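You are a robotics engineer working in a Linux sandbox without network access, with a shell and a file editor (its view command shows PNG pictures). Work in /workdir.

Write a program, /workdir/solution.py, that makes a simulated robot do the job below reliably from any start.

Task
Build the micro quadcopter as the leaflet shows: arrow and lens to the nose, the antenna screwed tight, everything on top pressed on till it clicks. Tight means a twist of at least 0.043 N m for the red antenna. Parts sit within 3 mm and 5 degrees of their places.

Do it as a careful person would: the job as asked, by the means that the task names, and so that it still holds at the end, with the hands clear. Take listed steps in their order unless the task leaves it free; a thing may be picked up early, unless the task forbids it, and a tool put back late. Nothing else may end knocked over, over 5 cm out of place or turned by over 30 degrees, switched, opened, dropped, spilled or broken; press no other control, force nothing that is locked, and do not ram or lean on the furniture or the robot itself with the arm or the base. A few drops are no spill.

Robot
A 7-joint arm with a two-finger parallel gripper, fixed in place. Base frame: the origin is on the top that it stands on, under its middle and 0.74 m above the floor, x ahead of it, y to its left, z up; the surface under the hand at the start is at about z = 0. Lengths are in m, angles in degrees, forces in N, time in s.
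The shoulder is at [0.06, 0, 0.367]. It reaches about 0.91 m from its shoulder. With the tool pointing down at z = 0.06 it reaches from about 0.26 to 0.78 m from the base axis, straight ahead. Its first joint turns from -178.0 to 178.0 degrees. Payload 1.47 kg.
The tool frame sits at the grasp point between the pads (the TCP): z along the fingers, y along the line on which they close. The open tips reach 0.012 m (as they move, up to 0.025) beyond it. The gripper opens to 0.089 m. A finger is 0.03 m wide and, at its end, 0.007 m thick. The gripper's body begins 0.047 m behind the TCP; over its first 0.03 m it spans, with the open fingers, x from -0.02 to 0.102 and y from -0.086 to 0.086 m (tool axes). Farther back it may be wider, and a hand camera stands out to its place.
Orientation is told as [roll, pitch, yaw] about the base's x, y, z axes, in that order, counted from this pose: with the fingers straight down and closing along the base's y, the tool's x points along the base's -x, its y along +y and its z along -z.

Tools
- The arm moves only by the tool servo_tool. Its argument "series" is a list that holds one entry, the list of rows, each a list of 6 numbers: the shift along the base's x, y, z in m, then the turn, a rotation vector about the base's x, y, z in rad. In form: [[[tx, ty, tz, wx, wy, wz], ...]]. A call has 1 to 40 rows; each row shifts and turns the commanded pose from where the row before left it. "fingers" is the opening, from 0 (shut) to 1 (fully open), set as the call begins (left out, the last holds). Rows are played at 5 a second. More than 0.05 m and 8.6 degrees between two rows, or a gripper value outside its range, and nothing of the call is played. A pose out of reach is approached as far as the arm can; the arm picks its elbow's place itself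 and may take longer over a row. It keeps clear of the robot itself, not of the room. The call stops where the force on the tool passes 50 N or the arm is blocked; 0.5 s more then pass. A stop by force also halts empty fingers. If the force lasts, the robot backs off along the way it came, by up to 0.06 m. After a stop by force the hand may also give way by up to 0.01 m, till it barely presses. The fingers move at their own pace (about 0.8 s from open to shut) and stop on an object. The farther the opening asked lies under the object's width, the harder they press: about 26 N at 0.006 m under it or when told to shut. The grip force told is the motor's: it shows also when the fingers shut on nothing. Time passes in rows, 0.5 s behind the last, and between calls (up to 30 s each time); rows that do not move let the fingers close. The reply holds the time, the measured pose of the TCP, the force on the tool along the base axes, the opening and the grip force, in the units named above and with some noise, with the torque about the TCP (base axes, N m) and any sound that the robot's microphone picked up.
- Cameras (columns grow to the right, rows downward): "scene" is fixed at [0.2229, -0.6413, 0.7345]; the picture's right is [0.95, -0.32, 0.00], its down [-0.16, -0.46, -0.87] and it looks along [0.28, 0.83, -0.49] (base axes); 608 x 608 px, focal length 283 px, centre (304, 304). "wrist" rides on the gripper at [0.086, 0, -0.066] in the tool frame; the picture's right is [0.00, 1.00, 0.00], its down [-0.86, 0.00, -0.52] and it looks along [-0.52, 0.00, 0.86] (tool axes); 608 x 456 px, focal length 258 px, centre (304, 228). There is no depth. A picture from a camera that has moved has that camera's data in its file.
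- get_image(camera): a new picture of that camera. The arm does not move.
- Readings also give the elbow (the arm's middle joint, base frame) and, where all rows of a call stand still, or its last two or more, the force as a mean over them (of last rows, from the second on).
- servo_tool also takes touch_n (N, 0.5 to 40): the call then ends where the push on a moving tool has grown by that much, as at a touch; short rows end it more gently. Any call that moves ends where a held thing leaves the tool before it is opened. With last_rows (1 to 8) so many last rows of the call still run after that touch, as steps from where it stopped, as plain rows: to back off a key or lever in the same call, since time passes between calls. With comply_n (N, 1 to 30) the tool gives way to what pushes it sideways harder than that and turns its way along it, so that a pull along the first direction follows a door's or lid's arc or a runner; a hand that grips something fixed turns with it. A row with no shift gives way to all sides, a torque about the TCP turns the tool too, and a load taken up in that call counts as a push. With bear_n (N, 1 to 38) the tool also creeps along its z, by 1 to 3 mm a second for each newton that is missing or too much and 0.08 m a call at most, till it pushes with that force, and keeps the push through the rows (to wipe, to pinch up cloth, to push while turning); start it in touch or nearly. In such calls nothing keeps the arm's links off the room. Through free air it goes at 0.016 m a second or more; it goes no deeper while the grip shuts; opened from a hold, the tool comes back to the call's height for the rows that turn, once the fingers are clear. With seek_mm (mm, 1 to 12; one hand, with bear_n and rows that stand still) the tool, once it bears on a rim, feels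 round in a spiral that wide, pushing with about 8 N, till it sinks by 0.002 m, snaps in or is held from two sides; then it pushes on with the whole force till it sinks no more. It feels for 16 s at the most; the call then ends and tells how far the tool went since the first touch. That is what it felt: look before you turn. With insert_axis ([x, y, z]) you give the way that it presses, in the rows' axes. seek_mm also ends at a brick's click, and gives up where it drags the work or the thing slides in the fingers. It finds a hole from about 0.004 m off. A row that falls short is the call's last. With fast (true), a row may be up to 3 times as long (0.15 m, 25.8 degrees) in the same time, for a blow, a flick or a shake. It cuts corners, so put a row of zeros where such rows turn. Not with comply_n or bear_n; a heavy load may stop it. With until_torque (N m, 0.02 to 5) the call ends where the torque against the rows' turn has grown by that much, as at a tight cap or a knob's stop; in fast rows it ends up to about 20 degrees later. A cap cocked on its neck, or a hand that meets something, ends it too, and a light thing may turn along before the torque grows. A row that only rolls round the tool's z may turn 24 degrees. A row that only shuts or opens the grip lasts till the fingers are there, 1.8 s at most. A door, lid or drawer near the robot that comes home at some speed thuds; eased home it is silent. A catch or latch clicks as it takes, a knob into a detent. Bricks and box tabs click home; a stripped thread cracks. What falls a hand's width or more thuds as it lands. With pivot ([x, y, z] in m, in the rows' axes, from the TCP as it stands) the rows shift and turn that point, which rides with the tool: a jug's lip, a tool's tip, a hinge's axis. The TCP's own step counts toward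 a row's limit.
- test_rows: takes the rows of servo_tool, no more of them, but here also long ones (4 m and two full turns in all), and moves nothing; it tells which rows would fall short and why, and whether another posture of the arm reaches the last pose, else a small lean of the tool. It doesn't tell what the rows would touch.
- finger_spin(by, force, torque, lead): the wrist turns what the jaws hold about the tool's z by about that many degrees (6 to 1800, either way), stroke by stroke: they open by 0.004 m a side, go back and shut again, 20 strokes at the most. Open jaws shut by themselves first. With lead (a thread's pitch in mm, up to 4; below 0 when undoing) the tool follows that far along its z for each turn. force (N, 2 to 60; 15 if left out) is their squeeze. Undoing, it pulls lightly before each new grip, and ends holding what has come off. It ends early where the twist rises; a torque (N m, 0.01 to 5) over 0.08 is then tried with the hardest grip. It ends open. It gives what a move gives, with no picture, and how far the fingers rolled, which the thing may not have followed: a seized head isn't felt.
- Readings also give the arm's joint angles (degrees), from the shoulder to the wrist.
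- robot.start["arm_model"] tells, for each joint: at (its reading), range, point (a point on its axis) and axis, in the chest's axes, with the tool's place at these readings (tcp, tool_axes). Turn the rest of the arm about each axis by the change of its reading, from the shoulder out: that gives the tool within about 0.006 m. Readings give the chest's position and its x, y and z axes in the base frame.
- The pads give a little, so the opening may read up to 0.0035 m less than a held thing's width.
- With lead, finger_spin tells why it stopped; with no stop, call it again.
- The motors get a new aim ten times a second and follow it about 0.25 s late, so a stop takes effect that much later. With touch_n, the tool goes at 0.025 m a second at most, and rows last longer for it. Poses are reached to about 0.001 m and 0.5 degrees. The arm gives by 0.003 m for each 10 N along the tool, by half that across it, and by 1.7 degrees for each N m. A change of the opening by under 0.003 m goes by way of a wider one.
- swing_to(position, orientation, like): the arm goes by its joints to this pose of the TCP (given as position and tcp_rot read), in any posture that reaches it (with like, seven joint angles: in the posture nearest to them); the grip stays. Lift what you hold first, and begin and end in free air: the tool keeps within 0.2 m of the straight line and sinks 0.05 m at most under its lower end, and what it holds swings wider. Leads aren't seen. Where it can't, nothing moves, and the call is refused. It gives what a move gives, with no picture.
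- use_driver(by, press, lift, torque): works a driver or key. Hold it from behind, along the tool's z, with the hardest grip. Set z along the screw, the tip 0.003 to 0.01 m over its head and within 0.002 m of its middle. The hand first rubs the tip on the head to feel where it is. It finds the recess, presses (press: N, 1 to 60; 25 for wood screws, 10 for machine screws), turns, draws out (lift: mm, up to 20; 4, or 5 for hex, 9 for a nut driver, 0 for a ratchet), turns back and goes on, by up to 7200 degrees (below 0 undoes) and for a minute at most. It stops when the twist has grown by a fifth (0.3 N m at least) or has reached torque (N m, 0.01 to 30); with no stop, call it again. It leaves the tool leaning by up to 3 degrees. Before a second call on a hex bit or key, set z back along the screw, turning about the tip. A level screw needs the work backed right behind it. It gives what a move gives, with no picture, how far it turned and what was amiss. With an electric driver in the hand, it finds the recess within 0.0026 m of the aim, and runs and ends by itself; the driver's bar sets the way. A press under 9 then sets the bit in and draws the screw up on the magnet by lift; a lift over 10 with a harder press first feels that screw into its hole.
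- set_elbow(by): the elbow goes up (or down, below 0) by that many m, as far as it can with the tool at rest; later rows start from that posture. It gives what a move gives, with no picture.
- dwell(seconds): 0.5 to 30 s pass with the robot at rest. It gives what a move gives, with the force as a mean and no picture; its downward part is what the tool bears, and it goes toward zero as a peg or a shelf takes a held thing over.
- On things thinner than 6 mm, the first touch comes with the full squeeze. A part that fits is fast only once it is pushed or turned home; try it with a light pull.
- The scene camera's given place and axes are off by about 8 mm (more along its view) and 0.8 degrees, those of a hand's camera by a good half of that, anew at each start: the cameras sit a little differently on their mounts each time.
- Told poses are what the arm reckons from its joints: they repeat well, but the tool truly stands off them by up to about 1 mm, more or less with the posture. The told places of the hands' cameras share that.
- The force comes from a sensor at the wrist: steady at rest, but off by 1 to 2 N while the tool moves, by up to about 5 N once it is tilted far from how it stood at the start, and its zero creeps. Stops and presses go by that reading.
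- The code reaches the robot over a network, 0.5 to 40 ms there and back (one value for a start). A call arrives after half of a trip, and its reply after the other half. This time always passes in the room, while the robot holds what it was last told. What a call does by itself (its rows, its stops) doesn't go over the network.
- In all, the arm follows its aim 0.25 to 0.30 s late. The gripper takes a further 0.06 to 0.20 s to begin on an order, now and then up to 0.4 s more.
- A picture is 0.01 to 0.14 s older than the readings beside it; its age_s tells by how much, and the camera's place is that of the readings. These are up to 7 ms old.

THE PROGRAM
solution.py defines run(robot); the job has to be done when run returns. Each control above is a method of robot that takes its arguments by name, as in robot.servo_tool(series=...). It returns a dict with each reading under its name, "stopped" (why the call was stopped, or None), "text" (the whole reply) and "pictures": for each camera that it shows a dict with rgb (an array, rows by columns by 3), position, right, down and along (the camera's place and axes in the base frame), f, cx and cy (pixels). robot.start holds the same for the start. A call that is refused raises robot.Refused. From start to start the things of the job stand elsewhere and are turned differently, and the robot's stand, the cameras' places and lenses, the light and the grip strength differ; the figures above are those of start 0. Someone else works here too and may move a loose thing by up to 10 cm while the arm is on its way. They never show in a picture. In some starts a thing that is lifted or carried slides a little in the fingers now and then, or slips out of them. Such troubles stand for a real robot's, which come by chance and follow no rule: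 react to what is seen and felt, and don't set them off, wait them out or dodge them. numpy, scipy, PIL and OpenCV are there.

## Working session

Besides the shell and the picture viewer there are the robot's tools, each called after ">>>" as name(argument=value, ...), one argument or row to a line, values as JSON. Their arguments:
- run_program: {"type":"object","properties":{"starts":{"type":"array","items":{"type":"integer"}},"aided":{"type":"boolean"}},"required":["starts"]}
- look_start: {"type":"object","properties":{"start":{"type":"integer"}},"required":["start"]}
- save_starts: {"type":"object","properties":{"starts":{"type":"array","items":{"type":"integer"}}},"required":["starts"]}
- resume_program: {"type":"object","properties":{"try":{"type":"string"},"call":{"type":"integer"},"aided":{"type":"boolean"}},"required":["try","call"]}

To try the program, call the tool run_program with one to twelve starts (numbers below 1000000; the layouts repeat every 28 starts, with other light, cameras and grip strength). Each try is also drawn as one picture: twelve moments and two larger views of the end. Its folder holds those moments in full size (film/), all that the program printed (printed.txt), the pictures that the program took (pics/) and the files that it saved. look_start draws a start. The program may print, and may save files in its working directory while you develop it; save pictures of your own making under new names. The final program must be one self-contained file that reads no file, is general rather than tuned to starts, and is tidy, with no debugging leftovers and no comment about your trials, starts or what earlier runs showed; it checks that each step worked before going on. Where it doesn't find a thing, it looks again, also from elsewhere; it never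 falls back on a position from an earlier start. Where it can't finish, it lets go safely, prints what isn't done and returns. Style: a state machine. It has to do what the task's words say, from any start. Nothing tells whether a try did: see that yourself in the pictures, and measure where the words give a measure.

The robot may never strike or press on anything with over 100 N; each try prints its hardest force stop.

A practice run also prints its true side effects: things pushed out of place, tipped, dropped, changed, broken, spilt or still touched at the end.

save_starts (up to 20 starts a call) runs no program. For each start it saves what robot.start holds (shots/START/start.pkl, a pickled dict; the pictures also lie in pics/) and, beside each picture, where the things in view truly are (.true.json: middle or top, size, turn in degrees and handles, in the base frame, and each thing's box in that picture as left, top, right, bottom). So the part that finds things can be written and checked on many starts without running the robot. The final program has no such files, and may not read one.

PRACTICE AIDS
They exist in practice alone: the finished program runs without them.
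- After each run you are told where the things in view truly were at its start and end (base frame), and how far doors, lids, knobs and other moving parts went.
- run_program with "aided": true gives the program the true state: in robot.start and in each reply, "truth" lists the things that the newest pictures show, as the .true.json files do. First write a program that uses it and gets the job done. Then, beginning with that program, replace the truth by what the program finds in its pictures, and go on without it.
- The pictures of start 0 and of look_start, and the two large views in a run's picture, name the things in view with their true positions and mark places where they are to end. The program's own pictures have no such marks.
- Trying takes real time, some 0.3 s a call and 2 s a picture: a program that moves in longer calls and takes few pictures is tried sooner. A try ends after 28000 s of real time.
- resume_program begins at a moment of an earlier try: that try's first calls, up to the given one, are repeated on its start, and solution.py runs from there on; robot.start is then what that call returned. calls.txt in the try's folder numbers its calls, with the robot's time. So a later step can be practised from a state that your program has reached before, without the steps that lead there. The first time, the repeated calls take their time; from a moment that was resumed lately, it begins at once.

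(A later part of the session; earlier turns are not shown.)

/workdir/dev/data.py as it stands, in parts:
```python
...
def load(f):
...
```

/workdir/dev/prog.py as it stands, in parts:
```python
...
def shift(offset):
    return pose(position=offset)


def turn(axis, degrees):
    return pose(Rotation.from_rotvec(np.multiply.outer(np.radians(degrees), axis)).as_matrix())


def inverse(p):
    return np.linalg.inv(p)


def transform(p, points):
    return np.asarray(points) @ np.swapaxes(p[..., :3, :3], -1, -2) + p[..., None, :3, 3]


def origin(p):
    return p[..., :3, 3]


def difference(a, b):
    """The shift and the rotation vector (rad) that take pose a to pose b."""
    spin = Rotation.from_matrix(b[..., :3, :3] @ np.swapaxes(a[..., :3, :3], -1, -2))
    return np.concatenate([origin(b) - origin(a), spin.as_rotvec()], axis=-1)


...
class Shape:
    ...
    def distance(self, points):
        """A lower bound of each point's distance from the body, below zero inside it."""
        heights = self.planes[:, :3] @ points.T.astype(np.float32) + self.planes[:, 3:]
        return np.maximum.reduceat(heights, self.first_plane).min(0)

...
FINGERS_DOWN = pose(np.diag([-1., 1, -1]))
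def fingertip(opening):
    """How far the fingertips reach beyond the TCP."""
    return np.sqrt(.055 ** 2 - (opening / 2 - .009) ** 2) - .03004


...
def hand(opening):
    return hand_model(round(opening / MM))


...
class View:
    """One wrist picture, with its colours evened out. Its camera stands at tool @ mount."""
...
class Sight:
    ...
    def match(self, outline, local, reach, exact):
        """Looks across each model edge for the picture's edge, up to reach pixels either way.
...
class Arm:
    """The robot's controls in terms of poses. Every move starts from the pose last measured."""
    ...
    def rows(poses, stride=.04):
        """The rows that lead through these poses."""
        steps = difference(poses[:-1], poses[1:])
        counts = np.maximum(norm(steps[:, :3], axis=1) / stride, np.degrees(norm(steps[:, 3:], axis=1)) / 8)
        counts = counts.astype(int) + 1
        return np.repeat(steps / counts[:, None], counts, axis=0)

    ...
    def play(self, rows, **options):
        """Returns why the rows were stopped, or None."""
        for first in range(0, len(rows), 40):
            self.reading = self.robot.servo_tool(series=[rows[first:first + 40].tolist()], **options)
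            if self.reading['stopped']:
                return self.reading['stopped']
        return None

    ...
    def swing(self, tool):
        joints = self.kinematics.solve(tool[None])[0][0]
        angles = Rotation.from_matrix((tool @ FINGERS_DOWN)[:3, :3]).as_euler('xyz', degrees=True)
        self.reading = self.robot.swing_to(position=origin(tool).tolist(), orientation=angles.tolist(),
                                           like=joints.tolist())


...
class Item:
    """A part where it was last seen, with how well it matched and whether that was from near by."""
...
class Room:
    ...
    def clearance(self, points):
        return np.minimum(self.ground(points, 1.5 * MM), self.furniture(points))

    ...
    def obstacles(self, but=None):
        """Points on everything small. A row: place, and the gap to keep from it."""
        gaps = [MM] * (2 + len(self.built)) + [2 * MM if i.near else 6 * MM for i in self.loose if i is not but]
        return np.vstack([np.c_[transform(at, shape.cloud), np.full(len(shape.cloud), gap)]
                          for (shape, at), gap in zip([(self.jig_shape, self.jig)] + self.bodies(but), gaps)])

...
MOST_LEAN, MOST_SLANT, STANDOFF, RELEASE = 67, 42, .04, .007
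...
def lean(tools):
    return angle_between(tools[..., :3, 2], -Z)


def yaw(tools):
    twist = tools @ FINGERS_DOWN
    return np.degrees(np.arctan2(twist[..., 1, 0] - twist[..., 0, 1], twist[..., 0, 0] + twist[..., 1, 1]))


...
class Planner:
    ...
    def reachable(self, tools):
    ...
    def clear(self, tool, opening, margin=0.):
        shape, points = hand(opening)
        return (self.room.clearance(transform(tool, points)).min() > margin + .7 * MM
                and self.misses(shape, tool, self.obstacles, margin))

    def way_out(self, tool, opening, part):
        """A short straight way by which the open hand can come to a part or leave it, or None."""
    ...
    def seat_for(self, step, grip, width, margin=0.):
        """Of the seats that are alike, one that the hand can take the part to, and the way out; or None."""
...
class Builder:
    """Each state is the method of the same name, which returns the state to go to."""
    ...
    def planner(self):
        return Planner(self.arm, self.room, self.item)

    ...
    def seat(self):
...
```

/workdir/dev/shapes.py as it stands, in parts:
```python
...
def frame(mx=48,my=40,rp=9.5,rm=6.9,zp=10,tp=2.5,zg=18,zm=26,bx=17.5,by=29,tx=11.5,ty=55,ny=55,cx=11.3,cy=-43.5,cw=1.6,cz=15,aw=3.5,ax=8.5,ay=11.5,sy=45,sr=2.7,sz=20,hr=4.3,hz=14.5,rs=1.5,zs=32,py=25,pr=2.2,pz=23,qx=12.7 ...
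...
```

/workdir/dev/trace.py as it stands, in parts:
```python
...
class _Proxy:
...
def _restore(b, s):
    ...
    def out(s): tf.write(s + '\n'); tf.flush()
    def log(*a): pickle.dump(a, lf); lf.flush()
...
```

```bash
cd /workdir && cat > tr.sh <<'EOF'
#!/bin/sh
# tr.sh RUN from to : compact trace
grep -v 'image$' runs/$1*/trace.txt | sed -e 's/servo_tool //; s/stopped in row \([0-9]*\): the force on the tool changed by as much as was asked; the commanded pose now lies/touch r\1/; s/; the commanded pose is now the measured one//; s/ *{} */ /; s/, /,/g' -e "s/'//g" | awk -v a=$2 -v b=$3 '{ if (match($0,/#[0-9]+/)) n=substr($0,RSTART+1,RLENGTH-1)+0; if (n>=a && n<=b) print }' | cut -c1-${4:-200}
EOF
chmod +x tr.sh; ./tr.sh 011_start0 118 300 | grep -v "{fingers: 1.0}"
```

```text
  #118 t=183.4 4 p=[0.6138,0.2145,0.0884] rot=[-0.2,0.1,-117.3] F=[-0.1,-0.2,0.3] w=0.0 g=21.0 STOP stopped in row 4: the held thing left the tool
  !! grip: the cover slipped out of the fingers
== find_fallen #118 t=183.4 tries=1 built=2 cover (613.3,214.0,56.9) tilt 0.5 yaw -27.4 score 0.62
  #119 t=185.2 4 {touch_n: 5} p=[0.6145,0.2147,0.1181] rot=[-0.1,0.1,-117.3] F=[0.0,-0.5,0.3] w=0.0 g=20.9
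  discover 0.5s frame (375.4,279.7,26.0) tilt 0.0 yaw -0.0
     battery (610.8,115.6,-0.0) tilt 0.0 yaw 100.3 0.62
     antenna (210.1,232.1,18.0) tilt 0.0 yaw -55.7 0.77
     duct (477.9,383.6,18.0) tilt 0.0 yaw 47.5 0.73
     duct (115.2,375.7,18.0) tilt 0.0 yaw 116.4 0.71
     duct (186.9,153.7,18.0) tilt 0.0 yaw -78.3 0.72
     orange propeller (716.9,338.6,0.1) tilt 0.0 yaw -178.7 0.89
     orange propeller (272.2,106.9,0.1) tilt 0.0 yaw -138.1 0.90
     green propeller (632.8,388.5,18.1) tilt 0.0 yaw 158.9 0.82
     green propeller (347.9,106.7,0.1) tilt 0.0 yaw 149.3 0.75
     duct (309.6,279.3,61.4) tilt 116.0 yaw 67.8 0.54
     cover (613.4,213.8,18.0) tilt 0.0 yaw -27.5 0.65
== choose #125 t=191.9 tries=1 built=2 
== inspect #125 t=191.9 tries=1 built=2 cover (613.4,213.8,18.0) tilt 0.0 yaw -27.5 score 0.65
== grip #131 t=200.3 tries=1 built=2 cover (613.5,214.0,18.0) tilt 0.0 yaw -27.2 score 0.73
  grip_for 0.1s direct=True w=38.4 open=54.4 lean=0 slant=0 heading=42 at=[-0.  0. 31.]
  #132 t=202.5 1 {fingers: 0.612} p=[0.5874,0.2055,0.1047] rot=[19.0,6.9,-88.9] F=[0.1,0.6,-0.3] w=0.0544 g=0.0
  #134 t=205.2 10 p=[0.613,0.2135,0.0891] rot=[-0.1,0.1,-117.3] F=[0.0,-0.6,0.5] w=0.0544 g=0.0
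  confirm True (613.5,214.0,18.0) tilt 0.0 yaw -27.3
  #137 t=207.7 9 {touch_n: 4} p=[0.614,0.2157,0.0485] rot=[-0.1,0.2,-117.3] F=[0.1,-0.7,0.3] w=0.0544 g=0.0
  #138 t=208.5 1 {touch_n: 4} p=[0.6133,0.2137,0.0485] rot=[0.0,0.2,-117.3] F=[0.1,0.0,0.4] w=0.0544 g=0.0
  #139 t=210.2 1 {fingers: 0.0} p=[0.6135,0.2134,0.0488] rot=[0.0,-0.2,-117.3] F=[-0.1,-0.7,-0.1] w=0.0384 g=25.9
  #140 t=211.9 5 p=[0.614,0.2134,0.089] rot=[-0.1,0.0,-117.3] F=[0.2,-0.2,0.4] w=0.0384 g=25.9
  hold moved 0.47 turned 0.5 score 0.53 part (614.0,213.9,58.6) tilt 0.6 yaw -27.3
== seat #141 t=211.9 tries=1 built=2 cover (613.5,214.0,18.0) tilt 0.0 yaw -27.3 score 0.73
  #143 t=214.8 11 p=[0.3743,0.2802,0.0918] rot=[0.4,-0.1,-90.0] F=[-0.3,-0.5,0.4] w=0.0384 g=26.3
  hold moved 4.53 turned 0.6 score 0.68 part (374.5,280.6,56.9) tilt 0.3 yaw 0.1
== seat #144 t=214.8 tries=2 built=2 cover (613.5,214.0,18.0) tilt 0.0 yaw -27.3 score 0.73
  #146 t=216.6 5 p=[0.3761,0.2787,0.0978] rot=[0.5,-0.1,-90.0] F=[-0.1,-0.4,-0.1] w=0.0384 g=25.3
  hold moved 0.04 turned 0.1 score 0.69 part (376.3,279.2,62.9) tilt 0.4 yaw 0.2
  frame (375.5,279.6,26.0) tilt 0.0 yaw -0.1
  #148 t=217.9 3 {touch_n: 3} p=[0.3759,0.2787,0.0872] rot=[0.1,0.5,-90.5] F=[-0.1,-0.3,0.5] w=0.0384 g=25.2
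  #149 t=218.7 1 {touch_n: 3} p=[0.3749,0.279,0.0862] rot=[-0.1,0.0,-90.0] F=[-0.1,-0.3,0.4] w=0.0384 g=25.9
  #150 t=221.9 15 {touch_n: 10} p=[0.3749,0.2791,0.0721] rot=[0.1,0.1,-90.4] F=[0.0,-0.4,1.9] w=0.0384 g=25.5 STOP touch r13 on the rows line,as far along as the tool got HEARD snap
  #151 t=222.9 1 {fingers: 0.511} p=[0.3748,0.2791,0.072] rot=[0.1,0.1,-90.4] F=[-0.1,-0.6,0.3] w=0.0456 g=0.2
  #152 t=224.5 5 p=[0.3752,0.2784,0.112] rot=[0.2,0.1,-90.5] F=[0.1,-0.5,0.1] w=0.0456 g=0.1
== check #152 t=224.5 tries=2 built=2 cover (374.9,279.7,37.2) tilt 0.0 yaw -0.2 score 0.73
  on_seat True clicked=True score 0.75 off (-0.4,0.1,0.7) tilt 0.3 yaw -0.4
== choose #153 t=224.5 tries=0 built=3 
== inspect #153 t=224.5 tries=0 built=3 battery (610.7,115.8,0.0) tilt 0.0 yaw 100.3 score 0.54
== grip #162 t=239.9 tries=0 built=3 battery (610.9,115.7,0.0) tilt 0.0 yaw 100.5 score 0.56
  grip_for 0.1s direct=True w=16.6 open=23.6 lean=0 slant=0 heading=-1 at=[ 0.  6. 33.]
  #163 t=241.9 1 {fingers: 0.265} p=[0.5827,0.1105,0.0833] rot=[20.1,-1.2,-75.1] F=[0.2,0.5,-0.5] w=0.0235 g=0.0
  #165 t=246.3 19 p=[0.6052,0.1151,0.0729] rot=[-0.1,0.1,-169.5] F=[0.0,-0.4,0.4] w=0.0235 g=0.1
  confirm True (610.9,115.7,0.0) tilt 0.0 yaw 100.5
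  #168 t=249.0 8 {touch_n: 4} p=[0.6048,0.1147,0.0352] rot=[-0.1,0.0,-169.4] F=[-0.7,-0.3,0.8] w=0.0235 g=0.1 STOP touch r8 on the rows line,as far along as the tool got
  #169 t=249.9 1 {fingers: 0.0} p=[0.6048,0.1147,0.0352] rot=[-0.1,0.0,-169.4] F=[0.1,-0.3,0.5] w=0.0173 g=26.2
  #170 t=251.3 4 p=[0.6049,0.1136,0.0728] rot=[-0.1,0.1,-169.4] F=[0.0,-0.6,-0.2] w=0.0173 g=25.6
  hold moved 0.20 turned 0.7 score 0.62 part (610.8,114.7,37.6) tilt 0.5 yaw 101.1
== seat #171 t=251.3 tries=0 built=3 battery (610.9,115.7,0.0) tilt 0.0 yaw 100.5 score 0.56
  #173 t=253.3 14 p=[0.5318,0.1645,0.1091] rot=[0.2,-0.1,-144.6] F=[-1.5,-0.6,-0.2] w=0.0 g=20.6 STOP stopped in row 7: the held thing left the tool
  !! seat: the battery slipped out of the fingers
== find_fallen #173 t=253.3 tries=1 built=3 battery (536.7,167.7,73.8) tilt 0.5 yaw 125.9 score 0.56
  #174 t=255.1 4 {touch_n: 5} p=[0.5334,0.1643,0.1393] rot=[0.3,0.0,-144.9] F=[-0.2,-0.6,0.5] w=0.0 g=21.5
  discover 0.4s frame (375.5,279.6,26.0) tilt 0.0 yaw -0.1
     antenna (210.1,232.1,18.0) tilt 0.0 yaw -55.7 0.77
     duct (477.9,383.6,18.0) tilt 0.0 yaw 47.5 0.73
     duct (115.2,375.7,18.0) tilt 0.0 yaw 116.4 0.71
     duct (186.9,153.7,18.0) tilt 0.0 yaw -78.3 0.72
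     orange propeller (716.9,338.6,0.1) tilt 0.0 yaw -178.7 0.89
     orange propeller (272.2,106.9,0.1) tilt 0.0 yaw -138.1 0.90
     green propeller (632.8,388.5,18.1) tilt 0.0 yaw 158.9 0.82
     green propeller (347.9,106.7,0.1) tilt 0.0 yaw 149.3 0.75
     duct (309.6,279.3,61.4) tilt 116.0 yaw 67.8 0.54
     battery (580.0,125.4,0.0) tilt 0.0 yaw 93.0 0.58
== choose #180 t=261.2 tries=1 built=3 
== inspect #180 t=261.2 tries=1 built=3 battery (580.0,125.4,0.0) tilt 0.0 yaw 93.0 score 0.58
== grip #189 t=276.9 tries=1 built=3 battery (580.0,125.6,0.0) tilt 0.0 yaw 93.3 score 0.59
  grip_for 0.1s direct=True w=57.2 open=73.2 lean=0 slant=0 heading=80 at=[-6.   0.  27.3]
  #190 t=278.4 1 {fingers: 0.823} p=[0.5543,0.1171,0.0842] rot=[-20.1,0.7,105.2] F=[-0.2,0.8,-0.6] w=0.0728 g=0.0
  #192 t=284.7 28 p=[0.5809,0.12,0.067] rot=[0.2,-0.1,-86.7] F=[-0.5,-0.2,0.3] w=0.0728 g=0.1
  confirm True (580.0,125.6,0.0) tilt 0.0 yaw 93.3
  #195 t=287.1 8 {touch_n: 4} p=[0.5802,0.1184,0.0265] rot=[0.2,-0.1,-86.7] F=[-0.5,-0.4,0.2] w=0.0728 g=0.1
  #196 t=287.8 1 {touch_n: 4} p=[0.5807,0.1205,0.0279] rot=[-0.3,0.1,-87.2] F=[-0.4,-0.3,0.0] w=0.0728 g=0.0
  #197 t=289.6 1 {fingers: 0.0} p=[0.5806,0.1201,0.0279] rot=[-0.2,0.1,-87.2] F=[-0.3,-0.4,0.1] w=0.0581 g=25.5
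  #198 t=291.1 4 p=[0.5796,0.12,0.0676] rot=[-0.4,0.1,-86.6] F=[-0.3,0.0,-0.3] w=0.0581 g=25.8
  hold moved 0.35 turned 0.6 score 0.70 part (579.0,125.1,39.7) tilt 0.7 yaw 94.0
== seat #199 t=291.1 tries=1 built=3 battery (580.0,125.6,0.0) tilt 0.0 yaw 93.3 score 0.59
  #201 t=296.6 24 p=[0.3702,0.2798,0.1017] rot=[0.4,0.5,179.6] F=[-0.5,-0.7,-0.1] w=0.0581 g=26.0
  hold moved 0.16 turned 0.3 score 0.70 part (375.5,279.7,73.7) tilt 0.5 yaw -0.0
  frame (375.0,279.7,26.0) tilt 0.0 yaw -0.1
  #203 t=298.0 3 {touch_n: 3} p=[0.3694,0.2793,0.0926] rot=[-0.1,0.7,179.6] F=[-0.3,-0.4,-0.2] w=0.0581 g=25.7
  #204 t=298.8 1 {touch_n: 3} p=[0.3695,0.2795,0.0926] rot=[-0.3,0.2,179.6] F=[-0.4,-0.7,-0.4] w=0.0581 g=25.8
  #205 t=301.1 11 {touch_n: 10} p=[0.3696,0.2797,0.0845] rot=[-0.1,0.5,179.2] F=[-1.1,-0.8,0.9] w=0.0581 g=25.5 STOP touch r9 on the rows line,as far along as the tool got HEARD snap,pop
  #206 t=302.1 1 {fingers: 0.722} p=[0.3697,0.2797,0.0845] rot=[-0.1,0.5,179.2] F=[-0.5,-0.6,-0.1] w=0.0639 g=0.0
  #207 t=303.7 5 p=[0.3696,0.2794,0.124] rot=[-0.2,0.5,179.2] F=[-0.4,-0.3,0.2] w=0.0639 g=0.0
== check #207 t=303.7 tries=1 built=3 battery (374.9,279.8,56.5) tilt 0.1 yaw -0.4 score 0.59
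  on_seat True clicked=True score 0.75 off (-0.1,-0.0,-0.5) tilt 0.6 yaw -0.0
== choose #208 t=303.7 tries=0 built=4 
== inspect #208 t=303.7 tries=0 built=4 antenna (210.1,232.1,18.0) tilt 0.0 yaw -55.7 score 0.77
== grip #214 t=314.7 tries=0 built=4 antenna (210.2,231.7,18.0) tilt 0.0 yaw -96.2 score 0.79
  grip_for 0.4s direct=True w=17.4 open=33.4 lean=0 slant=0 heading=11 at=[-12.1   3.2  70.5]
  #215 t=317.0 1 {fingers: 0.376} p=[0.2242,0.2545,0.1218] rot=[-19.7,1.1,-30.3] F=[0.3,-1.1,-0.2] w=0.0333 g=0.0
  #217 t=321.9 21 p=[0.2148,0.2427,0.1284] rot=[-0.4,-0.2,-111.1] F=[-0.4,-0.5,0.2] w=0.0333 g=0.1
  confirm True (210.1,231.8,18.0) tilt 0.0 yaw -96.3
  #220 t=324.2 8 {touch_n: 4} p=[0.2147,0.2437,0.0882] rot=[0.1,-0.1,-111.1] F=[-0.5,-0.3,0.1] w=0.0333 g=0.1
  #221 t=325.0 1 {touch_n: 4} p=[0.2148,0.2438,0.0883] rot=[0.1,0.5,-111.6] F=[-0.4,-0.2,0.0] w=0.0333 g=0.0
  #222 t=326.2 1 {fingers: 0.0} p=[0.2148,0.2438,0.0883] rot=[0.1,0.5,-111.6] F=[-0.4,0.0,0.0] w=0.0177 g=26.1
  #223 t=327.7 5 p=[0.2143,0.243,0.1291] rot=[0.2,-0.4,-111.6] F=[-0.2,0.0,0.1] w=0.0177 g=25.6
  hold moved 0.30 turned 1.4 score 0.72 part (209.3,229.9,58.7) tilt 1.1 yaw -97.7
== seat #224 t=327.7 tries=0 built=4 antenna (210.1,231.8,18.0) tilt 0.0 yaw -96.3 score 0.79
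  #226 t=330.9 12 p=[0.3847,0.3356,0.1314] rot=[-0.3,1.0,-133.7] F=[-0.3,-0.4,-0.2] w=0.0177 g=26.2
  hold moved 0.96 turned 1.1 score 0.66 part (376.3,327.1,59.8) tilt 0.2 yaw -118.7
  frame (374.9,279.5,26.0) tilt 0.0 yaw -0.1
  #228 t=332.3 3 {touch_n: 3} p=[0.3827,0.3351,0.1226] rot=[-0.1,1.0,-134.9] F=[-0.6,-0.5,0.0] w=0.0177 g=25.8
  #229 t=333.1 1 {touch_n: 3} p=[0.3842,0.3352,0.1228] rot=[-0.2,1.0,-134.9] F=[-0.6,-0.7,-0.2] w=0.0177 g=26.1
  #230 t=335.5 11 {touch_n: 3} p=[0.3835,0.3355,0.1172] rot=[0.2,1.2,-135.4] F=[-0.1,-0.1,0.5] w=0.0177 g=26.0 STOP touch r10 on the rows line,as far along as the tool got
== screw #230 t=335.5 tries=0 built=4 antenna (210.1,231.8,18.0) tilt 0.0 yaw -96.3 score 0.79
  #231 t=353.4 finger_spin  {by: 180,torque: 0.058,lead: 0.7,force: 15} p=[0.3654,0.3219,0.1172] rot=[0.3,-0.8,37.0] F=[-0.7,-0.6,-0.1] w=0.0265 g=0.1
  #232 t=355.2 6 {touch_n: 3} p=[0.3747,0.3265,0.1176] rot=[0.1,-0.5,37.5] F=[-0.5,-0.5,-0.2] w=0.0265 g=0.1
  #233 t=403.4 finger_spin  {by: 720,torque: 0.058,lead: 0.7,force: 15} p=[0.3755,0.326,0.1172] rot=[0.4,-0.1,36.8] F=[-0.6,-0.4,0.1] w=0.0265 g=0.0
  #234 t=404.2 1 {touch_n: 3} p=[0.3744,0.3266,0.1175] rot=[0.0,-0.4,36.8] F=[-0.5,-0.5,0.0] w=0.0265 g=0.0
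  #235 t=449.4 finger_spin  {by: 720,torque: 0.058,lead: 0.7,force: 15} p=[0.3752,0.3261,0.1185] rot=[0.1,-0.1,108.8] F=[-0.9,-0.4,-0.3] w=0.0265 g=0.1 STOP the twist at the wrist rose to the torque a
  #236 t=450.2 1 {touch_n: 3} p=[0.3752,0.3263,0.1173] rot=[0.1,-0.1,108.7] F=[-0.8,-0.6,-0.1] w=0.0265 g=0.0
  #237 t=461.7 finger_spin  {by: 360,torque: 0.058,lead: 0.7,force: 15} p=[0.3753,0.3266,0.1172] rot=[-0.1,-0.1,105.2] F=[-0.6,-0.7,-0.1] w=0.0265 g=0.1 STOP the twist at the wrist rose to the torque 
  #238 t=463.3 5 p=[0.3751,0.3265,0.1573] rot=[-0.1,-0.1,105.3] F=[-0.5,-0.4,-0.2] w=0.0265 g=0.1
== check #238 t=463.3 tries=0 built=4 antenna (375.0,326.5,42.0) tilt 0.0 yaw -0.1 score 0.79
  on_seat True clicked=True score 0.76 off (0.0,0.3,-0.3) tilt 0.4 yaw 0.2
== choose #239 t=463.3 tries=0 built=5 
== inspect #239 t=463.3 tries=0 built=5 duct (186.7,153.5,18.0) tilt 0.0 yaw -77.7 score 0.73
== grip #248 t=478.8 tries=0 built=5 duct (187.2,153.7,18.0) tilt 0.0 yaw 41.7 score 0.69
  grip_for 0.6s direct=True w=58.0 open=74.0 lean=30 slant=30 heading=-39 at=[-0.5  0.3 35. ]
  #249 t=481.3 1 {fingers: 0.832} p=[0.2034,0.1741,0.1034] rot=[-11.9,16.5,13.3] F=[-0.2,-1.1,-0.7] w=0.0734 g=0.1
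  #251 t=488.8 34 p=[0.1845,0.1529,0.0929] rot=[0.0,-30.5,-168.4] F=[-0.1,-1.4,-0.1] w=0.0734 g=0.1
  confirm True (187.1,153.9,18.6) tilt 0.1 yaw 41.7
  #254 t=491.2 8 {touch_n: 4} p=[0.1877,0.1533,0.0543] rot=[0.1,-29.5,-168.3] F=[0.0,-2.0,0.1] w=0.0734 g=0.0
  #255 t=492.0 1 {touch_n: 4} p=[0.1861,0.1538,0.0535] rot=[-0.2,-30.0,-168.1] F=[-0.4,-2.1,-0.3] w=0.0734 g=0.1
  #256 t=493.8 1 {fingers: 0.0} p=[0.1861,0.1539,0.0535] rot=[-0.1,-30.0,-168.2] F=[-0.2,-2.3,-0.3] w=0.0571 g=25.7
  #257 t=495.3 5 p=[0.1862,0.1535,0.0935] rot=[-0.1,-30.0,-168.2] F=[-0.3,-2.4,-1.0] w=0.0571 g=25.6
  hold moved 0.29 turned 0.7 score 0.64 part (187.2,153.9,58.8) tilt 0.6 yaw 41.4
== seat #258 t=495.3 tries=0 built=5 duct (187.1,153.9,18.6) tilt 0.1 yaw 41.7 score 0.69
  #260 t=501.9 27 p=[0.3241,0.2389,0.1044] rot=[0.6,-29.6,149.9] F=[-0.7,-2.3,-0.1] w=0.0564 g=24.6
  hold moved 0.30 turned 3.1 score 0.71 part (325.1,238.0,69.4) tilt 2.3 yaw -1.5
  frame (375.5,279.7,26.0) tilt 0.0 yaw 0.2
  #262 t=503.2 3 {touch_n: 3} p=[0.3238,0.2391,0.0949] rot=[0.1,-27.7,151.8] F=[-0.6,-2.0,0.1] w=0.0564 g=24.1
  #263 t=504.0 1 {touch_n: 3} p=[0.3233,0.2392,0.0947] rot=[0.0,-27.2,151.8] F=[-0.8,-2.4,0.0] w=0.0564 g=24.4
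  #264 t=508.3 21 {touch_n: 10} p=[0.323,0.2391,0.0723] rot=[0.1,-27.5,151.7] F=[-0.9,-2.7,0.7] w=0.0564 g=24.5 STOP touch r19 on the rows line,as far along as the tool got HEARD snap
  #265 t=509.5 1 {fingers: 0.731} p=[0.323,0.2391,0.0723] rot=[0.1,-27.5,151.7] F=[-0.7,-2.2,-0.1] w=0.0649 g=0.1
  #266 t=511.1 5 p=[0.3233,0.2399,0.1125] rot=[0.0,-27.4,151.7] F=[-0.9,-2.0,0.0] w=0.0649 g=0.2
== check #266 t=511.1 tries=0 built=5 duct (325.3,237.8,37.4) tilt 0.2 yaw 0.1 score 0.69
  on_seat True clicked=True score 0.60 off (-0.2,0.3,0.7) tilt 0.1 yaw 1.7
== choose #267 t=511.1 tries=0 built=6 
== inspect #267 t=511.1 tries=0 built=6 duct (477.9,383.6,18.0) tilt 0.0 yaw 47.5 score 0.73
== grip #276 t=526.3 tries=0 built=6 duct (477.9,383.7,18.0) tilt 0.0 yaw 47.9 score 0.58
  grip_for 2.8s direct=False w=58.0 open=74.0 lean=10 slant=10 heading=-10 at=[-2.2  0.6 29. ]
  #277 t=531.2 1 {fingers: 0.832} p=[0.459,0.3652,0.1035] rot=[-20.1,0.9,135.2] F=[-0.7,-0.1,-0.4] w=0.0734 g=0.0
  #279 t=535.4 18 p=[0.476,0.3819,0.0871] rot=[-0.1,9.9,-147.3] F=[-1.0,-0.2,-0.3] w=0.0734 g=0.0
  confirm True (477.8,383.6,18.0) tilt 0.0 yaw 48.0
  #282 t=538.1 9 {touch_n: 4} p=[0.4761,0.3832,0.0463] rot=[0.3,10.2,-146.7] F=[-0.8,-0.1,-0.4] w=0.0734 g=0.0
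  #283 t=538.9 1 {touch_n: 4} p=[0.4755,0.382,0.0474] rot=[-0.1,9.9,-147.3] F=[-0.7,-0.1,-0.4] w=0.0734 g=0.2
  #284 t=540.6 1 {fingers: 0.0} p=[0.4754,0.382,0.0473] rot=[-0.1,9.9,-147.3] F=[-0.8,-0.2,-0.3] w=0.0575 g=25.8
  #285 t=542.0 4 p=[0.4757,0.3818,0.0865] rot=[-0.1,9.9,-146.9] F=[-0.8,0.0,-0.6] w=0.0575 g=25.7
  hold moved 0.19 turned 0.1 score 0.57 part (478.2,383.5,57.4) tilt 0.0 yaw 48.5
== set_down #286 t=542.0 tries=0 built=6 duct (477.8,383.6,18.0) tilt 0.0 yaw 48.0 score 0.58
  #288 t=544.7 9 p=[0.5523,0.259,0.0719] rot=[-0.1,10.0,-161.3] F=[-0.7,-0.1,-0.5] w=0.0575 g=25.6
  hold moved 0.09 turned 0.3 score 0.52 part (555.2,260.1,42.8) tilt 0.3 yaw 34.0
  #290 t=546.5 6 {touch_n: 3} p=[0.5526,0.2598,0.0511] rot=[-0.2,10.0,-161.3] F=[-0.7,0.0,-0.7] w=0.0575 g=26.0
  #291 t=547.3 1 {touch_n: 3} p=[0.5524,0.2588,0.0495] rot=[-0.2,10.0,-161.3] F=[-0.9,-0.1,-0.5] w=0.0575 g=25.5
  #292 t=548.9 4 {touch_n: 2} p=[0.551,0.2583,0.0473] rot=[0.2,9.7,-161.2] F=[-1.0,-0.2,-0.1] w=0.0575 g=25.7 STOP touch r4 on the rows line,as far along as the tool got
  #293 t=549.9 1 {fingers: 0.81} p=[0.551,0.2583,0.0472] rot=[0.2,9.7,-161.2] F=[-0.8,-0.2,-0.6] w=0.0717 g=0.1
  #294 t=551.2 4 p=[0.5511,0.2584,0.0875] rot=[0.2,9.7,-161.2] F=[-0.5,-0.1,-1.1] w=0.0717 g=0.1
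== inspect #294 t=551.2 tries=1 built=6 duct (553.8,259.2,18.2) tilt 0.1 yaw 34.0 score 0.58
```

```bash
cd /workdir && ./tr.sh 011_start0 295 700 | grep -v "^  #" | head -50; ./tr.sh 011_start0 0 700 | grep -c "fingers: 1.0"
```

```text
== grip #303 t=564.6 tries=1 built=6 duct (553.6,259.2,18.0) tilt 0.0 yaw 34.3 score 0.60
  grip_for 2.8s direct=False w=58.0 open=74.0 lean=0 slant=0 heading=7 at=[ 0.   0.  29.2]
  confirm True (553.5,259.2,18.0) tilt 0.0 yaw 34.1
  hold moved 0.31 turned 0.6 score 0.61 part (553.9,260.1,58.1) tilt 0.3 yaw 34.0
== set_down #313 t=580.5 tries=1 built=6 duct (553.5,259.2,18.0) tilt 0.0 yaw 34.1 score 0.60
  hold moved 0.22 turned 0.1 score 0.61 part (555.8,259.7,43.0) tilt 0.1 yaw 26.2
== inspect #320 t=587.8 tries=2 built=6 duct (555.2,258.9,21.3) tilt 0.4 yaw 25.7 score 0.60
== grip #329 t=601.0 tries=2 built=6 duct (555.0,259.0,18.0) tilt 0.0 yaw 26.1 score 0.64
  grip_for 3.2s direct=False w=58.0 open=74.0 lean=0 slant=0 heading=-1 at=[ 0.   0.  29.2]
  confirm True (555.0,258.9,18.0) tilt 0.0 yaw 26.1
  hold moved 0.59 turned 0.3 score 0.62 part (555.5,259.5,58.8) tilt 0.3 yaw 25.8
== set_down #339 t=617.2 tries=2 built=6 duct (555.0,258.9,18.0) tilt 0.0 yaw 26.1 score 0.64
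  hold moved 0.33 turned 0.2 score 0.58 part (555.1,259.8,43.1) tilt 0.4 yaw 27.4
== inspect #347 t=625.5 tries=3 built=6 duct (554.6,259.6,18.6) tilt 0.2 yaw 27.4 score 0.64
== grip #356 t=638.8 tries=3 built=6 duct (554.5,259.6,18.0) tilt 0.0 yaw 28.0 score 0.63
  grip_for 3.1s direct=False w=58.0 open=74.0 lean=0 slant=0 heading=0 at=[ 0.   0.  29.2]
  confirm True (554.6,259.6,18.0) tilt 0.0 yaw 27.7
  hold moved 0.18 turned 0.2 score 0.62 part (554.4,259.7,57.9) tilt 0.2 yaw 27.8
== set_down #365 t=653.8 tries=3 built=6 duct (554.6,259.6,18.0) tilt 0.0 yaw 27.7 score 0.63
  hold moved 0.10 turned 0.0 score 0.59 part (555.5,260.6,43.9) tilt 0.3 yaw 33.2
== inspect #373 t=662.4 tries=4 built=6 duct (554.9,259.9,18.7) tilt 0.4 yaw 33.2 score 0.63
== grip #382 t=675.6 tries=4 built=6 duct (555.0,259.5,18.0) tilt 0.0 yaw 33.8 score 0.62
  grip_for 3.2s direct=False w=58.0 open=74.0 lean=0 slant=0 heading=6 at=[ 0.   0.  29.2]
  confirm True (554.8,259.5,18.0) tilt 0.0 yaw 33.6
  hold moved 0.28 turned 0.2 score 0.63 part (554.0,259.5,58.3) tilt 0.5 yaw 33.7
== set_down #392 t=691.2 tries=4 built=6 duct (554.8,259.5,18.0) tilt 0.0 yaw 33.6 score 0.62
  hold moved 0.13 turned 0.1 score 0.58 part (555.4,260.4,43.0) tilt 0.4 yaw 21.7
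== inspect #400 t=699.9 tries=5 built=6 duct (556.0,259.7,18.1) tilt 0.2 yaw 21.7 score 0.62
== grip #409 t=713.4 tries=5 built=6 duct (555.9,259.9,18.0) tilt 0.0 yaw 21.4 score 0.63
  grip_for 3.3s direct=False w=58.0 open=74.0 lean=0 slant=0 heading=-6 at=[ 0.   0.  29.2]
  confirm True (555.9,259.8,18.0) tilt 0.0 yaw 21.5
  hold moved 0.35 turned 0.5 score 0.59 part (555.8,259.9,57.2) tilt 0.5 yaw 21.1
== set_down #419 t=729.3 tries=5 built=6 duct (555.9,259.8,18.0) tilt 0.0 yaw 21.5 score 0.63
  hold moved 0.21 turned 0.4 score 0.55 part (556.1,259.8,44.3) tilt 0.6 yaw 18.9
== inspect #427 t=738.0 tries=6 built=6 duct (555.2,259.6,18.4) tilt 0.5 yaw 18.5 score 0.63
== grip #436 t=751.3 tries=6 built=6 duct (555.0,259.7,18.0) tilt 0.0 yaw 19.2 score 0.61
  grip_for 3.3s direct=False w=58.0 open=74.0 lean=0 slant=0 heading=7 at=[ 0.   0.  29.2]
  confirm True (554.9,259.7,18.0) tilt 0.0 yaw 18.8
  hold moved 0.28 turned 0.9 score 0.64 part (554.6,259.4,58.6) tilt 0.4 yaw 18.4
== set_down #446 t=768.1 tries=6 built=6 duct (554.9,259.7,18.0) tilt 0.0 yaw 18.8 score 0.61
  hold moved 0.14 turned 0.3 score 0.59 part (555.5,259.8,43.2) tilt 0.3 yaw 12.9
== inspect #454 t=776.8 tries=7 built=6 duct (554.8,260.0,18.4) tilt 0.2 yaw 13.0 score 0.61
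== grip #463 t=790.1 tries=7 built=6 duct (554.6,260.0,18.0) tilt 0.0 yaw 12.8 score 0.62
  grip_for 3.3s direct=False w=58.0 open=74.0 lean=0 slant=0 heading=0 at=[ 0.   0.  29.2]
  confirm True (554.5,260.0,18.0) tilt 0.0 yaw 12.8
  hold moved 0.31 turned 0.5 score 0.61 part (554.2,260.1,58.4) tilt 0.1 yaw 12.3
== set_down #473 t=806.1 tries=7 built=6 duct (554.5,260.0,18.0) tilt 0.0 yaw 12.8 score 0.62
  hold moved 0.22 turned 0.1 score 0.58 part (555.3,260.5,43.9) tilt 0.3 yaw 9.0
== inspect #481 t=815.0 tries=8 built=6 duct (555.0,259.8,18.4) tilt 0.3 yaw 9.0 score 0.62
== grip #490 t=828.2 tries=8 built=6 duct (554.9,259.8,18.0) tilt 0.0 yaw 9.2 score 0.63
79
```

```bash
cd /workdir && cat > dev/lg.py <<'EOF'
import sys,time,pickle,glob,re; sys.path.insert(0,'/workdir/dev')
import importlib, prog
from prog import *
from mont import montage
from off import overlay, text
from PIL import Image
exec(open('/workdir/dev/trace.py').read())
np.set_printoptions(precision=2,suppress=True,linewidth=160)
class Fake:
    Refused=type('Refused',(Exception,),{})
    def __init__(s,start): s.start=start
    def test_rows(s,**k): return {}
class Log:
    def __init__(s,name):
        s.dir=sorted(glob.glob(f'/workdir/runs/{name}'))[0]; s.e=[]
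        with open(s.dir+'/log.pkl','rb') as f:
            while True:
                try: s.e.append(pickle.load(f))
                except EOFError: break
        s.start=s.e[0][1]
        s.v={e[1]:e for e in s.e if e[0]=='view'}
        s.states=[e for e in s.e if e[0]=='state']
    def rgb(s,n): return np.array(Image.open(f'{s.dir}/pics/{n:03d}_wrist.png').convert('RGB'))
    def view(s,n,mount=None):
        _,n,tool,op,m,gains,f,c=s.v[n]
        return View(dict(f=f,cx=c[0],cy=c[1],rgb=s.rgb(n)),tool,op,m if mount is None else mount,gains)
    def views(s,a,b,mount=None): return [s.view(n,mount) for n in s.v if a<=n<=b]
    def state(s,n,name=None):
        return [e for e in s.states if e[2]<=n and (name is None or e[1]==name)][-1]
    def builder(s,n,name=None):
        e=s.state(n,name); b=Builder(Fake(s.start)); _restore(b,e[3]); T=e[3]['tool']
        b.arm.reading=dict(s.start,position=origin(T),tcp_rot=Rotation.from_matrix((T@FINGERS_DOWN)[:3,:3]).as_euler('xyz',degrees=True),grip_width=e[3]['opening'])
        return b
fmt=_fmt
EOF
cat > tmp/u1.py <<'EOF'
import sys; sys.path.insert(0,'/workdir/dev')
from lg import *
L=Log('011_start0')
b=L.builder(276,'grip'); P=b.planner(); st=b.step
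print(fmt(st.seat))
kind=st.kind; w=.058
pin=kind.pinches[0]
from collections import Counter
ok=[]
for g in pin.tools[lean(pin.tools)<42]:
    r=P.seat_for(st,g,w)
    if r: ok.append((round(lean(g)),round(yaw(b.room.frame@r[0]@g)),(origin(g)*1e3).round(1)))
print(len(ok),ok[:20])
# why
for yw in range(0,360,15):
    g=shift((0,0,.016+fingertip(w)-.008))@turn(Z,yw)@FINGERS_DOWN
    T=b.room.frame@st.seat@g; out=[]
    for op in (w,w+RELEASE):
        sh=hand(op)[0]; loc=transform(inverse(T),P.obstacles[:,:3]); d=sh.distance(loc); k=d.argmin(); out.append((round(d[k]*1e3,1),(transform(inverse(b.room.frame),P.obstacles[k:k+1,:3])[0]*1e3).round()))
    print(yw,out,P.reachable(T[None]))
EOF
python tmp/u1.py
```

```text
(-50.0,42.0,11.0) tilt 0.0 yaw 0.0
87 [(0, 30, array([-0. ,  6. , 35.2])), (0, 30, array([-0. ,  6. , 32.2])), (10, -180, array([-7.8, 13.5, 32.7])), (20, -180, array([-2.6,  4.5, 38.3])), (20, -180, array([-3.1,  5.4, 35.5])), (20, -180, array([-3.6,  6.3, 32.7])), (20, -165, array([-2. ,  2. , 37.5])), (20, -165, array([-3.7,  3.7, 38.3])), (30, -165, array([ 0.7, -0.7, 37.6])), (30, -165, array([-0.4,  0.4, 35. ])), (30, -165, array([-0.9,  0.9, 38.9])), (30, -165, array([-1.9,  1.9, 36.3])), (30, -150, array([-0.8,  0.5, 37.6])), (30, -150, array([ 1.1, -0.6, 38.9])), (10, -150, array([ 2.2, -1.3, 35.9])), (0, -150, array([ 5.2, -3. , 35.2])), (0, -150, array([ 5.2, -3. , 32.2])), (30, 90, array([ 17.7, -10.2,  26.4])), (10, -135, array([15.1, -4. , 32.7])), (20, 0, array([ 5.2,  0. , 38.3]))]
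0 [(np.float32(-2.6), array([-62.,   8.,  30.])), (np.float32(-3.1), array([-62.,   6.,  28.]))] [ True]
15 [(np.float32(4.3), array([-55.,  13.,  15.])), (np.float32(4.9), array([-19.,   4.,  29.]))] [ True]
30 [(np.float32(-0.3), array([-19.,  18.,  30.])), (np.float32(-1.5), array([-19.,  16.,  24.]))] [ True]
45 [(np.float32(-0.5), array([-19.,  21.,  30.])), (np.float32(-3.8), array([-19.,  21.,  30.]))] [False]
60 [(np.float32(-0.1), array([-19.,  21.,  30.])), (np.float32(-3.4), array([-19.,  21.,  30.]))] [False]
75 [(np.float32(-6.1), array([-6., 41., 69.])), (np.float32(-6.4), array([-0., 38., 70.]))] [ True]
90 [(np.float32(-7.8), array([-9., 47., 67.])), (np.float32(-7.9), array([-8., 44., 69.]))] [ True]
105 [(np.float32(-7.9), array([-9., 47., 67.])), (np.float32(-7.9), array([-8., 50., 69.]))] [ True]
120 [(np.float32(-5.2), array([-77.,  21.,  48.])), (np.float32(-5.5), array([-79.,  16.,  53.]))] [ True]
135 [(np.float32(-5.2), array([-77.,  21.,  48.])), (np.float32(-5.2), array([-81.,  19.,  53.]))] [ True]
150 [(np.float32(-4.1), array([-65.,  11.,  35.])), (np.float32(-4.5), array([-69.,  10.,  38.]))] [ True]
165 [(np.float32(-4.4), array([-65.,  11.,  35.])), (np.float32(-4.8), array([-68.,   8.,  41.]))] [ True]
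180 [(np.float32(-2.6), array([-62.,   8.,  30.])), (np.float32(-3.1), array([-62.,   6.,  28.]))] [ True]
195 [(np.float32(4.3), array([-55.,  13.,  15.])), (np.float32(4.9), array([-19.,   4.,  29.]))] [ True]
210 [(np.float32(-0.3), array([-19.,  18.,  30.])), (np.float32(-1.5), array([-19.,  16.,  24.]))] [ True]
225 [(np.float32(-0.5), array([-19.,  21.,  30.])), (np.float32(-3.8), array([-19.,  21.,  30.]))] [ True]
240 [(np.float32(-0.1), array([-19.,  21.,  30.])), (np.float32(-3.4), array([-19.,  21.,  30.]))] [ True]
255 [(np.float32(-6.1), array([-6., 41., 69.])), (np.float32(-6.4), array([-0., 38., 70.]))] [ True]
270 [(np.float32(-7.8), array([-9., 47., 67.])), (np.float32(-7.9), array([-8., 44., 69.]))] [ True]
285 [(np.float32(-7.9), array([-9., 47., 67.])), (np.float32(-7.9), array([-8., 50., 69.]))] [ True]
300 [(np.float32(-5.2), array([-77.,  21.,  48.])), (np.float32(-5.5), array([-79.,  16.,  53.]))] [ True]
315 [(np.float32(-5.2), array([-77.,  21.,  48.])), (np.float32(-5.2), array([-81.,  19.,  53.]))] [ True]
330 [(np.float32(-4.1), array([-65.,  11.,  35.])), (np.float32(-4.5), array([-69.,  10.,  38.]))] [ True]
345 [(np.float32(-4.4), array([-65.,  11.,  35.])), (np.float32(-4.8), array([-68.,   8.,  41.]))] [ True]
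```

```bash
cd /workdir && cat > tmp/u1.py <<'EOF'
import sys; sys.path.insert(0,'/workdir/dev')
from lg import *
L=Log('011_start0')
b=L.builder(303,'grip'); P=b.planner(); st=b.step
kind=st.kind; w=.058
pin=kind.pinches[0]
ok=[]
for g in pin.tools[lean(pin.tools)<5]:
    r=P.seat_for(st,g,w)
    if r: ok.append((round(lean(g)),round(yaw(b.room.frame@r[0]@g)),(origin(g)*1e3).round(1)))
print(len(ok),ok[:40])
g=shift((0,0,.016+fingertip(w)-.008))@turn(Z,15)@FINGERS_DOWN
T=b.room.frame@st.seat@g
for h in (0,.008,.018,.03,.04):
  for op in (w,w+RELEASE):
    t=shift(h*Z)@T; sh,pts=hand(op); loc=transform(inverse(t),P.obstacles[:,:3]); d=sh.distance(loc); k=d.argmin()
    print(h,op,P.clear(t,op),b.room.clearance(transform(t,pts)).min(),d[k],P.obstacles[k])
print(P.way_out(T,w+RELEASE,Item(kind,b.room.frame@st.seat)))
for i in b.room.loose: print(i.kind.name,fmt(i.pose),i.score)
EOF
python tmp/u1.py
```

```text
12 [(0, 30, array([-0. ,  6. , 35.2])), (0, 30, array([-0. ,  6. , 32.2])), (0, -150, array([ 5.2, -3. , 35.2])), (0, -150, array([ 5.2, -3. , 32.2])), (0, 30, array([-5.2, -3. , 35.2])), (0, 30, array([-5.2, -3. , 32.2])), (0, -150, array([ 0. ,  6. , 35.2])), (0, -150, array([ 0. ,  6. , 32.2])), (0, 30, array([ 5.2, -3. , 35.2])), (0, 30, array([ 5.2, -3. , 32.2])), (0, -150, array([-5.2, -3. , 35.2])), (0, -150, array([-5.2, -3. , 32.2]))]
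0 0.058 False 0.019000367490508374 0.00432474 [0.32 0.29 0.04 0.01]
0 0.065 False 0.02050836759523985 0.004915393 [0.36 0.28 0.05 0.  ]
0.008 0.058 False 0.027000367490489813 0.0056740316 [0.31 0.29 0.06 0.01]
0.008 0.065 False 0.028508367595221296 0.004915432 [0.36 0.28 0.06 0.  ]
0.018 0.058 False 0.03700036749046664 0.0056739813 [0.31 0.29 0.06 0.01]
0.018 0.065 True 0.03850836759519812 0.0070509054 [0.31 0.29 0.06 0.01]
0.03 0.058 True 0.04900036749043881 0.009866305 [0.31 0.29 0.07 0.01]
0.03 0.065 True 0.05050836759517028 0.011235944 [0.31 0.29 0.07 0.01]
0.04 0.058 True 0.059000367490415616 0.0134648485 [0.3  0.3  0.08 0.01]
0.04 0.065 True 0.0605083675951471 0.014290497 [0.37 0.28 0.07 0.  ]
None
duct (553.6,259.2,18.0) tilt 0.0 yaw 34.3 0.5952484701979914
duct (115.2,375.7,18.0) tilt 0.0 yaw 116.4 0.7051289508156998
orange propeller (716.9,338.6,0.1) tilt 0.0 yaw -178.7 0.8902619715004076
orange propeller (272.0,106.9,0.1) tilt 0.0 yaw -138.2 0.8226721021059247
green propeller (632.8,388.5,18.1) tilt 0.0 yaw 158.9 0.8165838438011613
green propeller (347.9,106.7,0.1) tilt 0.0 yaw 149.3 0.7525522643887839
duct (309.6,279.3,61.4) tilt 116.0 yaw 67.8 0.535486823248505
```

```bash
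cd /workdir && cat > dev/exp012.py <<'EOF'

def run(robot):
    arm = Arm(robot); rng = np.random.default_rng(1)
    arm.swing(shift((.4, .2, .2)) @ turn(Z, 200) @ FINGERS_DOWN)
    cmd = shift((.4, .2, .2)) @ turn(Z, 200) @ FINGERS_DOWN
    def show(tag):
        e = difference(cmd, arm.tool); print(tag, (e[:3] * 1e3).round(1), np.degrees(e[3:]).round(1))
    show('swing')
    for k in range(5):
        d = rng.normal(size=3) * .02
        goal = shift(d) @ cmd
        arm.play(arm.rows(np.array([cmd, goal]), .005), **({'touch_n': 4} if k % 2 else {})); cmd = goal
        show('move ')
        arm.play(np.zeros((1, 6))); show(' zero')
        arm.play(np.zeros((3, 6))); show(' zero')
        d = -difference(cmd, arm.tool)[:3]
        goal = shift(d) @ cmd
        arm.play(arm.rows(np.array([cmd, goal]), .005)); cmd = goal
        show(f' corr {(d*1e3).round(1)}')
        goal = shift((0, 0, -.01)) @ cmd
        arm.play(arm.rows(np.array([cmd, goal]), .0015)); cmd = goal
        show(' down')
EOF
cat dev/prog.py dev/exp012.py > solution.py
```

```text
(no output)
```

>>> run_program(
  starts=[0],
)

```text
start 0: the program ran to its end; ended at 34 s after 26 calls; force stops 0; side effects: none; picture: runs/012_start0/film.png
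truly, at the start (base frame, m): green flight controller middle [0.553, 0.336, 0.025], turned 11.0 degrees; blue camera middle [0.252, 0.205, 0.028], turned -8.0 degrees; yellow cover middle [0.614, 0.215, 0.031], turned -27.0 degrees; slim purple battery middle [0.611, 0.116, 0.01], turned 100.0 degrees; red antenna middle [0.21, 0.232, 0.048], turned -66.0 degrees; white duct middle [0.187, 0.154, 0.029], turned 162.0 degrees; white duct middle [0.115, 0.376, 0.029], turned -124.0 degrees; white duct middle [0.427, 0.156, 0.029], turned -147.0 degrees; white duct middle [0.478, 0.384, 0.029], turned 168.0 degrees; orange propeller middle [0.272, 0.107, 0.007], turned -138.0 degrees; orange propeller middle [0.717, 0.339, 0.007], turned -179.0 degrees; green propeller middle [0.348, 0.107, 0.007], turned -30.0 degrees; green propeller middle [0.633, 0.389, 0.025], turned 159.0 degrees; grey wire reel middle [-0.015, 0.649, 0.377], turned 180.0 degrees; quadcopter leaflet middle [0.403, 0.542, 0.133], turned -2.0 degrees; carbon frame middle [0.375, 0.28, 0.042], turned 0.0 degrees
truly, at the end (base frame, m): green flight controller middle [0.553, 0.336, 0.025], turned 11.0 degrees; blue camera middle [0.252, 0.205, 0.028], turned -8.0 degrees; yellow cover middle [0.614, 0.215, 0.031], turned -27.0 degrees; slim purple battery middle [0.611, 0.116, 0.01], turned 100.0 degrees; red antenna middle [0.21, 0.232, 0.048], turned -66.0 degrees; white duct middle [0.187, 0.154, 0.029], turned 162.0 degrees; white duct middle [0.115, 0.376, 0.029], turned -124.0 degrees; white duct middle [0.427, 0.156, 0.029], turned -147.0 degrees; white duct middle [0.478, 0.384, 0.029], turned 168.0 degrees; orange propeller middle [0.272, 0.107, 0.007], turned -138.0 degrees; green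 propeller middle [0.348, 0.107, 0.007], turned -30.0 degrees; carbon frame middle [0.375, 0.28, 0.042], turned 0.0 degrees; blue jig board middle [0.375, 0.28, 0.017], turned 0.0 degrees; quadcopter leaflet middle [0.403, 0.542, 0.133], turned -2.0 degrees
swing [ 0.4  0.  -0.4] [ 0.1  0.3 -0.1]
move  [-0.1 -0.   0.2] [0.2 0.2 0.1]
 zero [-0.1 -0.   0.2] [ 0.2  0.2 -0. ]
 zero [-0.1 -0.   0.2] [ 0.2  0.2 -0. ]
 corr [ 0.1  0.  -0.2] [-0.2 -0.1  0.4] [ 0.2  0.2 -0. ]
 down [-0.  -0.1 -0. ] [ 0.1  0.3 -0. ]
move  [0.1 0.4 0.9] [ 0.2  0.2 -0. ]
 zero [0.4 0.3 0.8] [ 0.2  0.2 -0. ]
 zero [0.3 0.2 0.8] [ 0.2  0.2 -0. ]
 corr [-0.3 -0.2 -0.8] [0.6 0.3 0. ] [ 0.1  0.3 -0. ]
 down [0.7 0.2 0.5] [ 0.1  0.3 -0. ]
move  [ 0.3 -0.1  0.6] [ 0.2  0.2 -0. ]
 zero [ 0.2 -0.1  0.3] [ 0.2  0.2 -0. ]
 zero [ 0.2 -0.1  0.4] [ 0.2  0.2 -0. ]
 corr [-0.2  0.1 -0.4] [ 0.4 -0.1  0.8] [ 0.2  0.2 -0. ]
 down [-0.2 -0.   0.7] [ 0.1  0.3 -0. ]
move  [0.2 0.1 0.6] [ 0.2  0.2 -0. ]
 zero [0.1 0.2 0.5] [ 0.2  0.2 -0. ]
 zero [0.1 0.2 0.5] [ 0.2  0.2 -0. ]
 corr [-0.1 -0.2 -0.5] [0.1 0.4 1. ] [ 0.2  0.2 -0. ]
 down [ 0.  -0.   0.3] [ 0.1  0.3 -0. ]
move  [0.  0.4 0.4] [ 0.2  0.2 -0. ]
 zero [0.1 0.4 0.5] [ 0.2  0.2 -0. ]
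 zero [0.1 0.4 0.5] [ 0.2  0.2 -0. ]
 corr [-0.1 -0.4 -0.5] [-0.  -0.2  1.1] [ 0.2  0.2 -0. ]
 down [-0.  -0.2  1.5] [ 0.2  0.2 -0. ]
```

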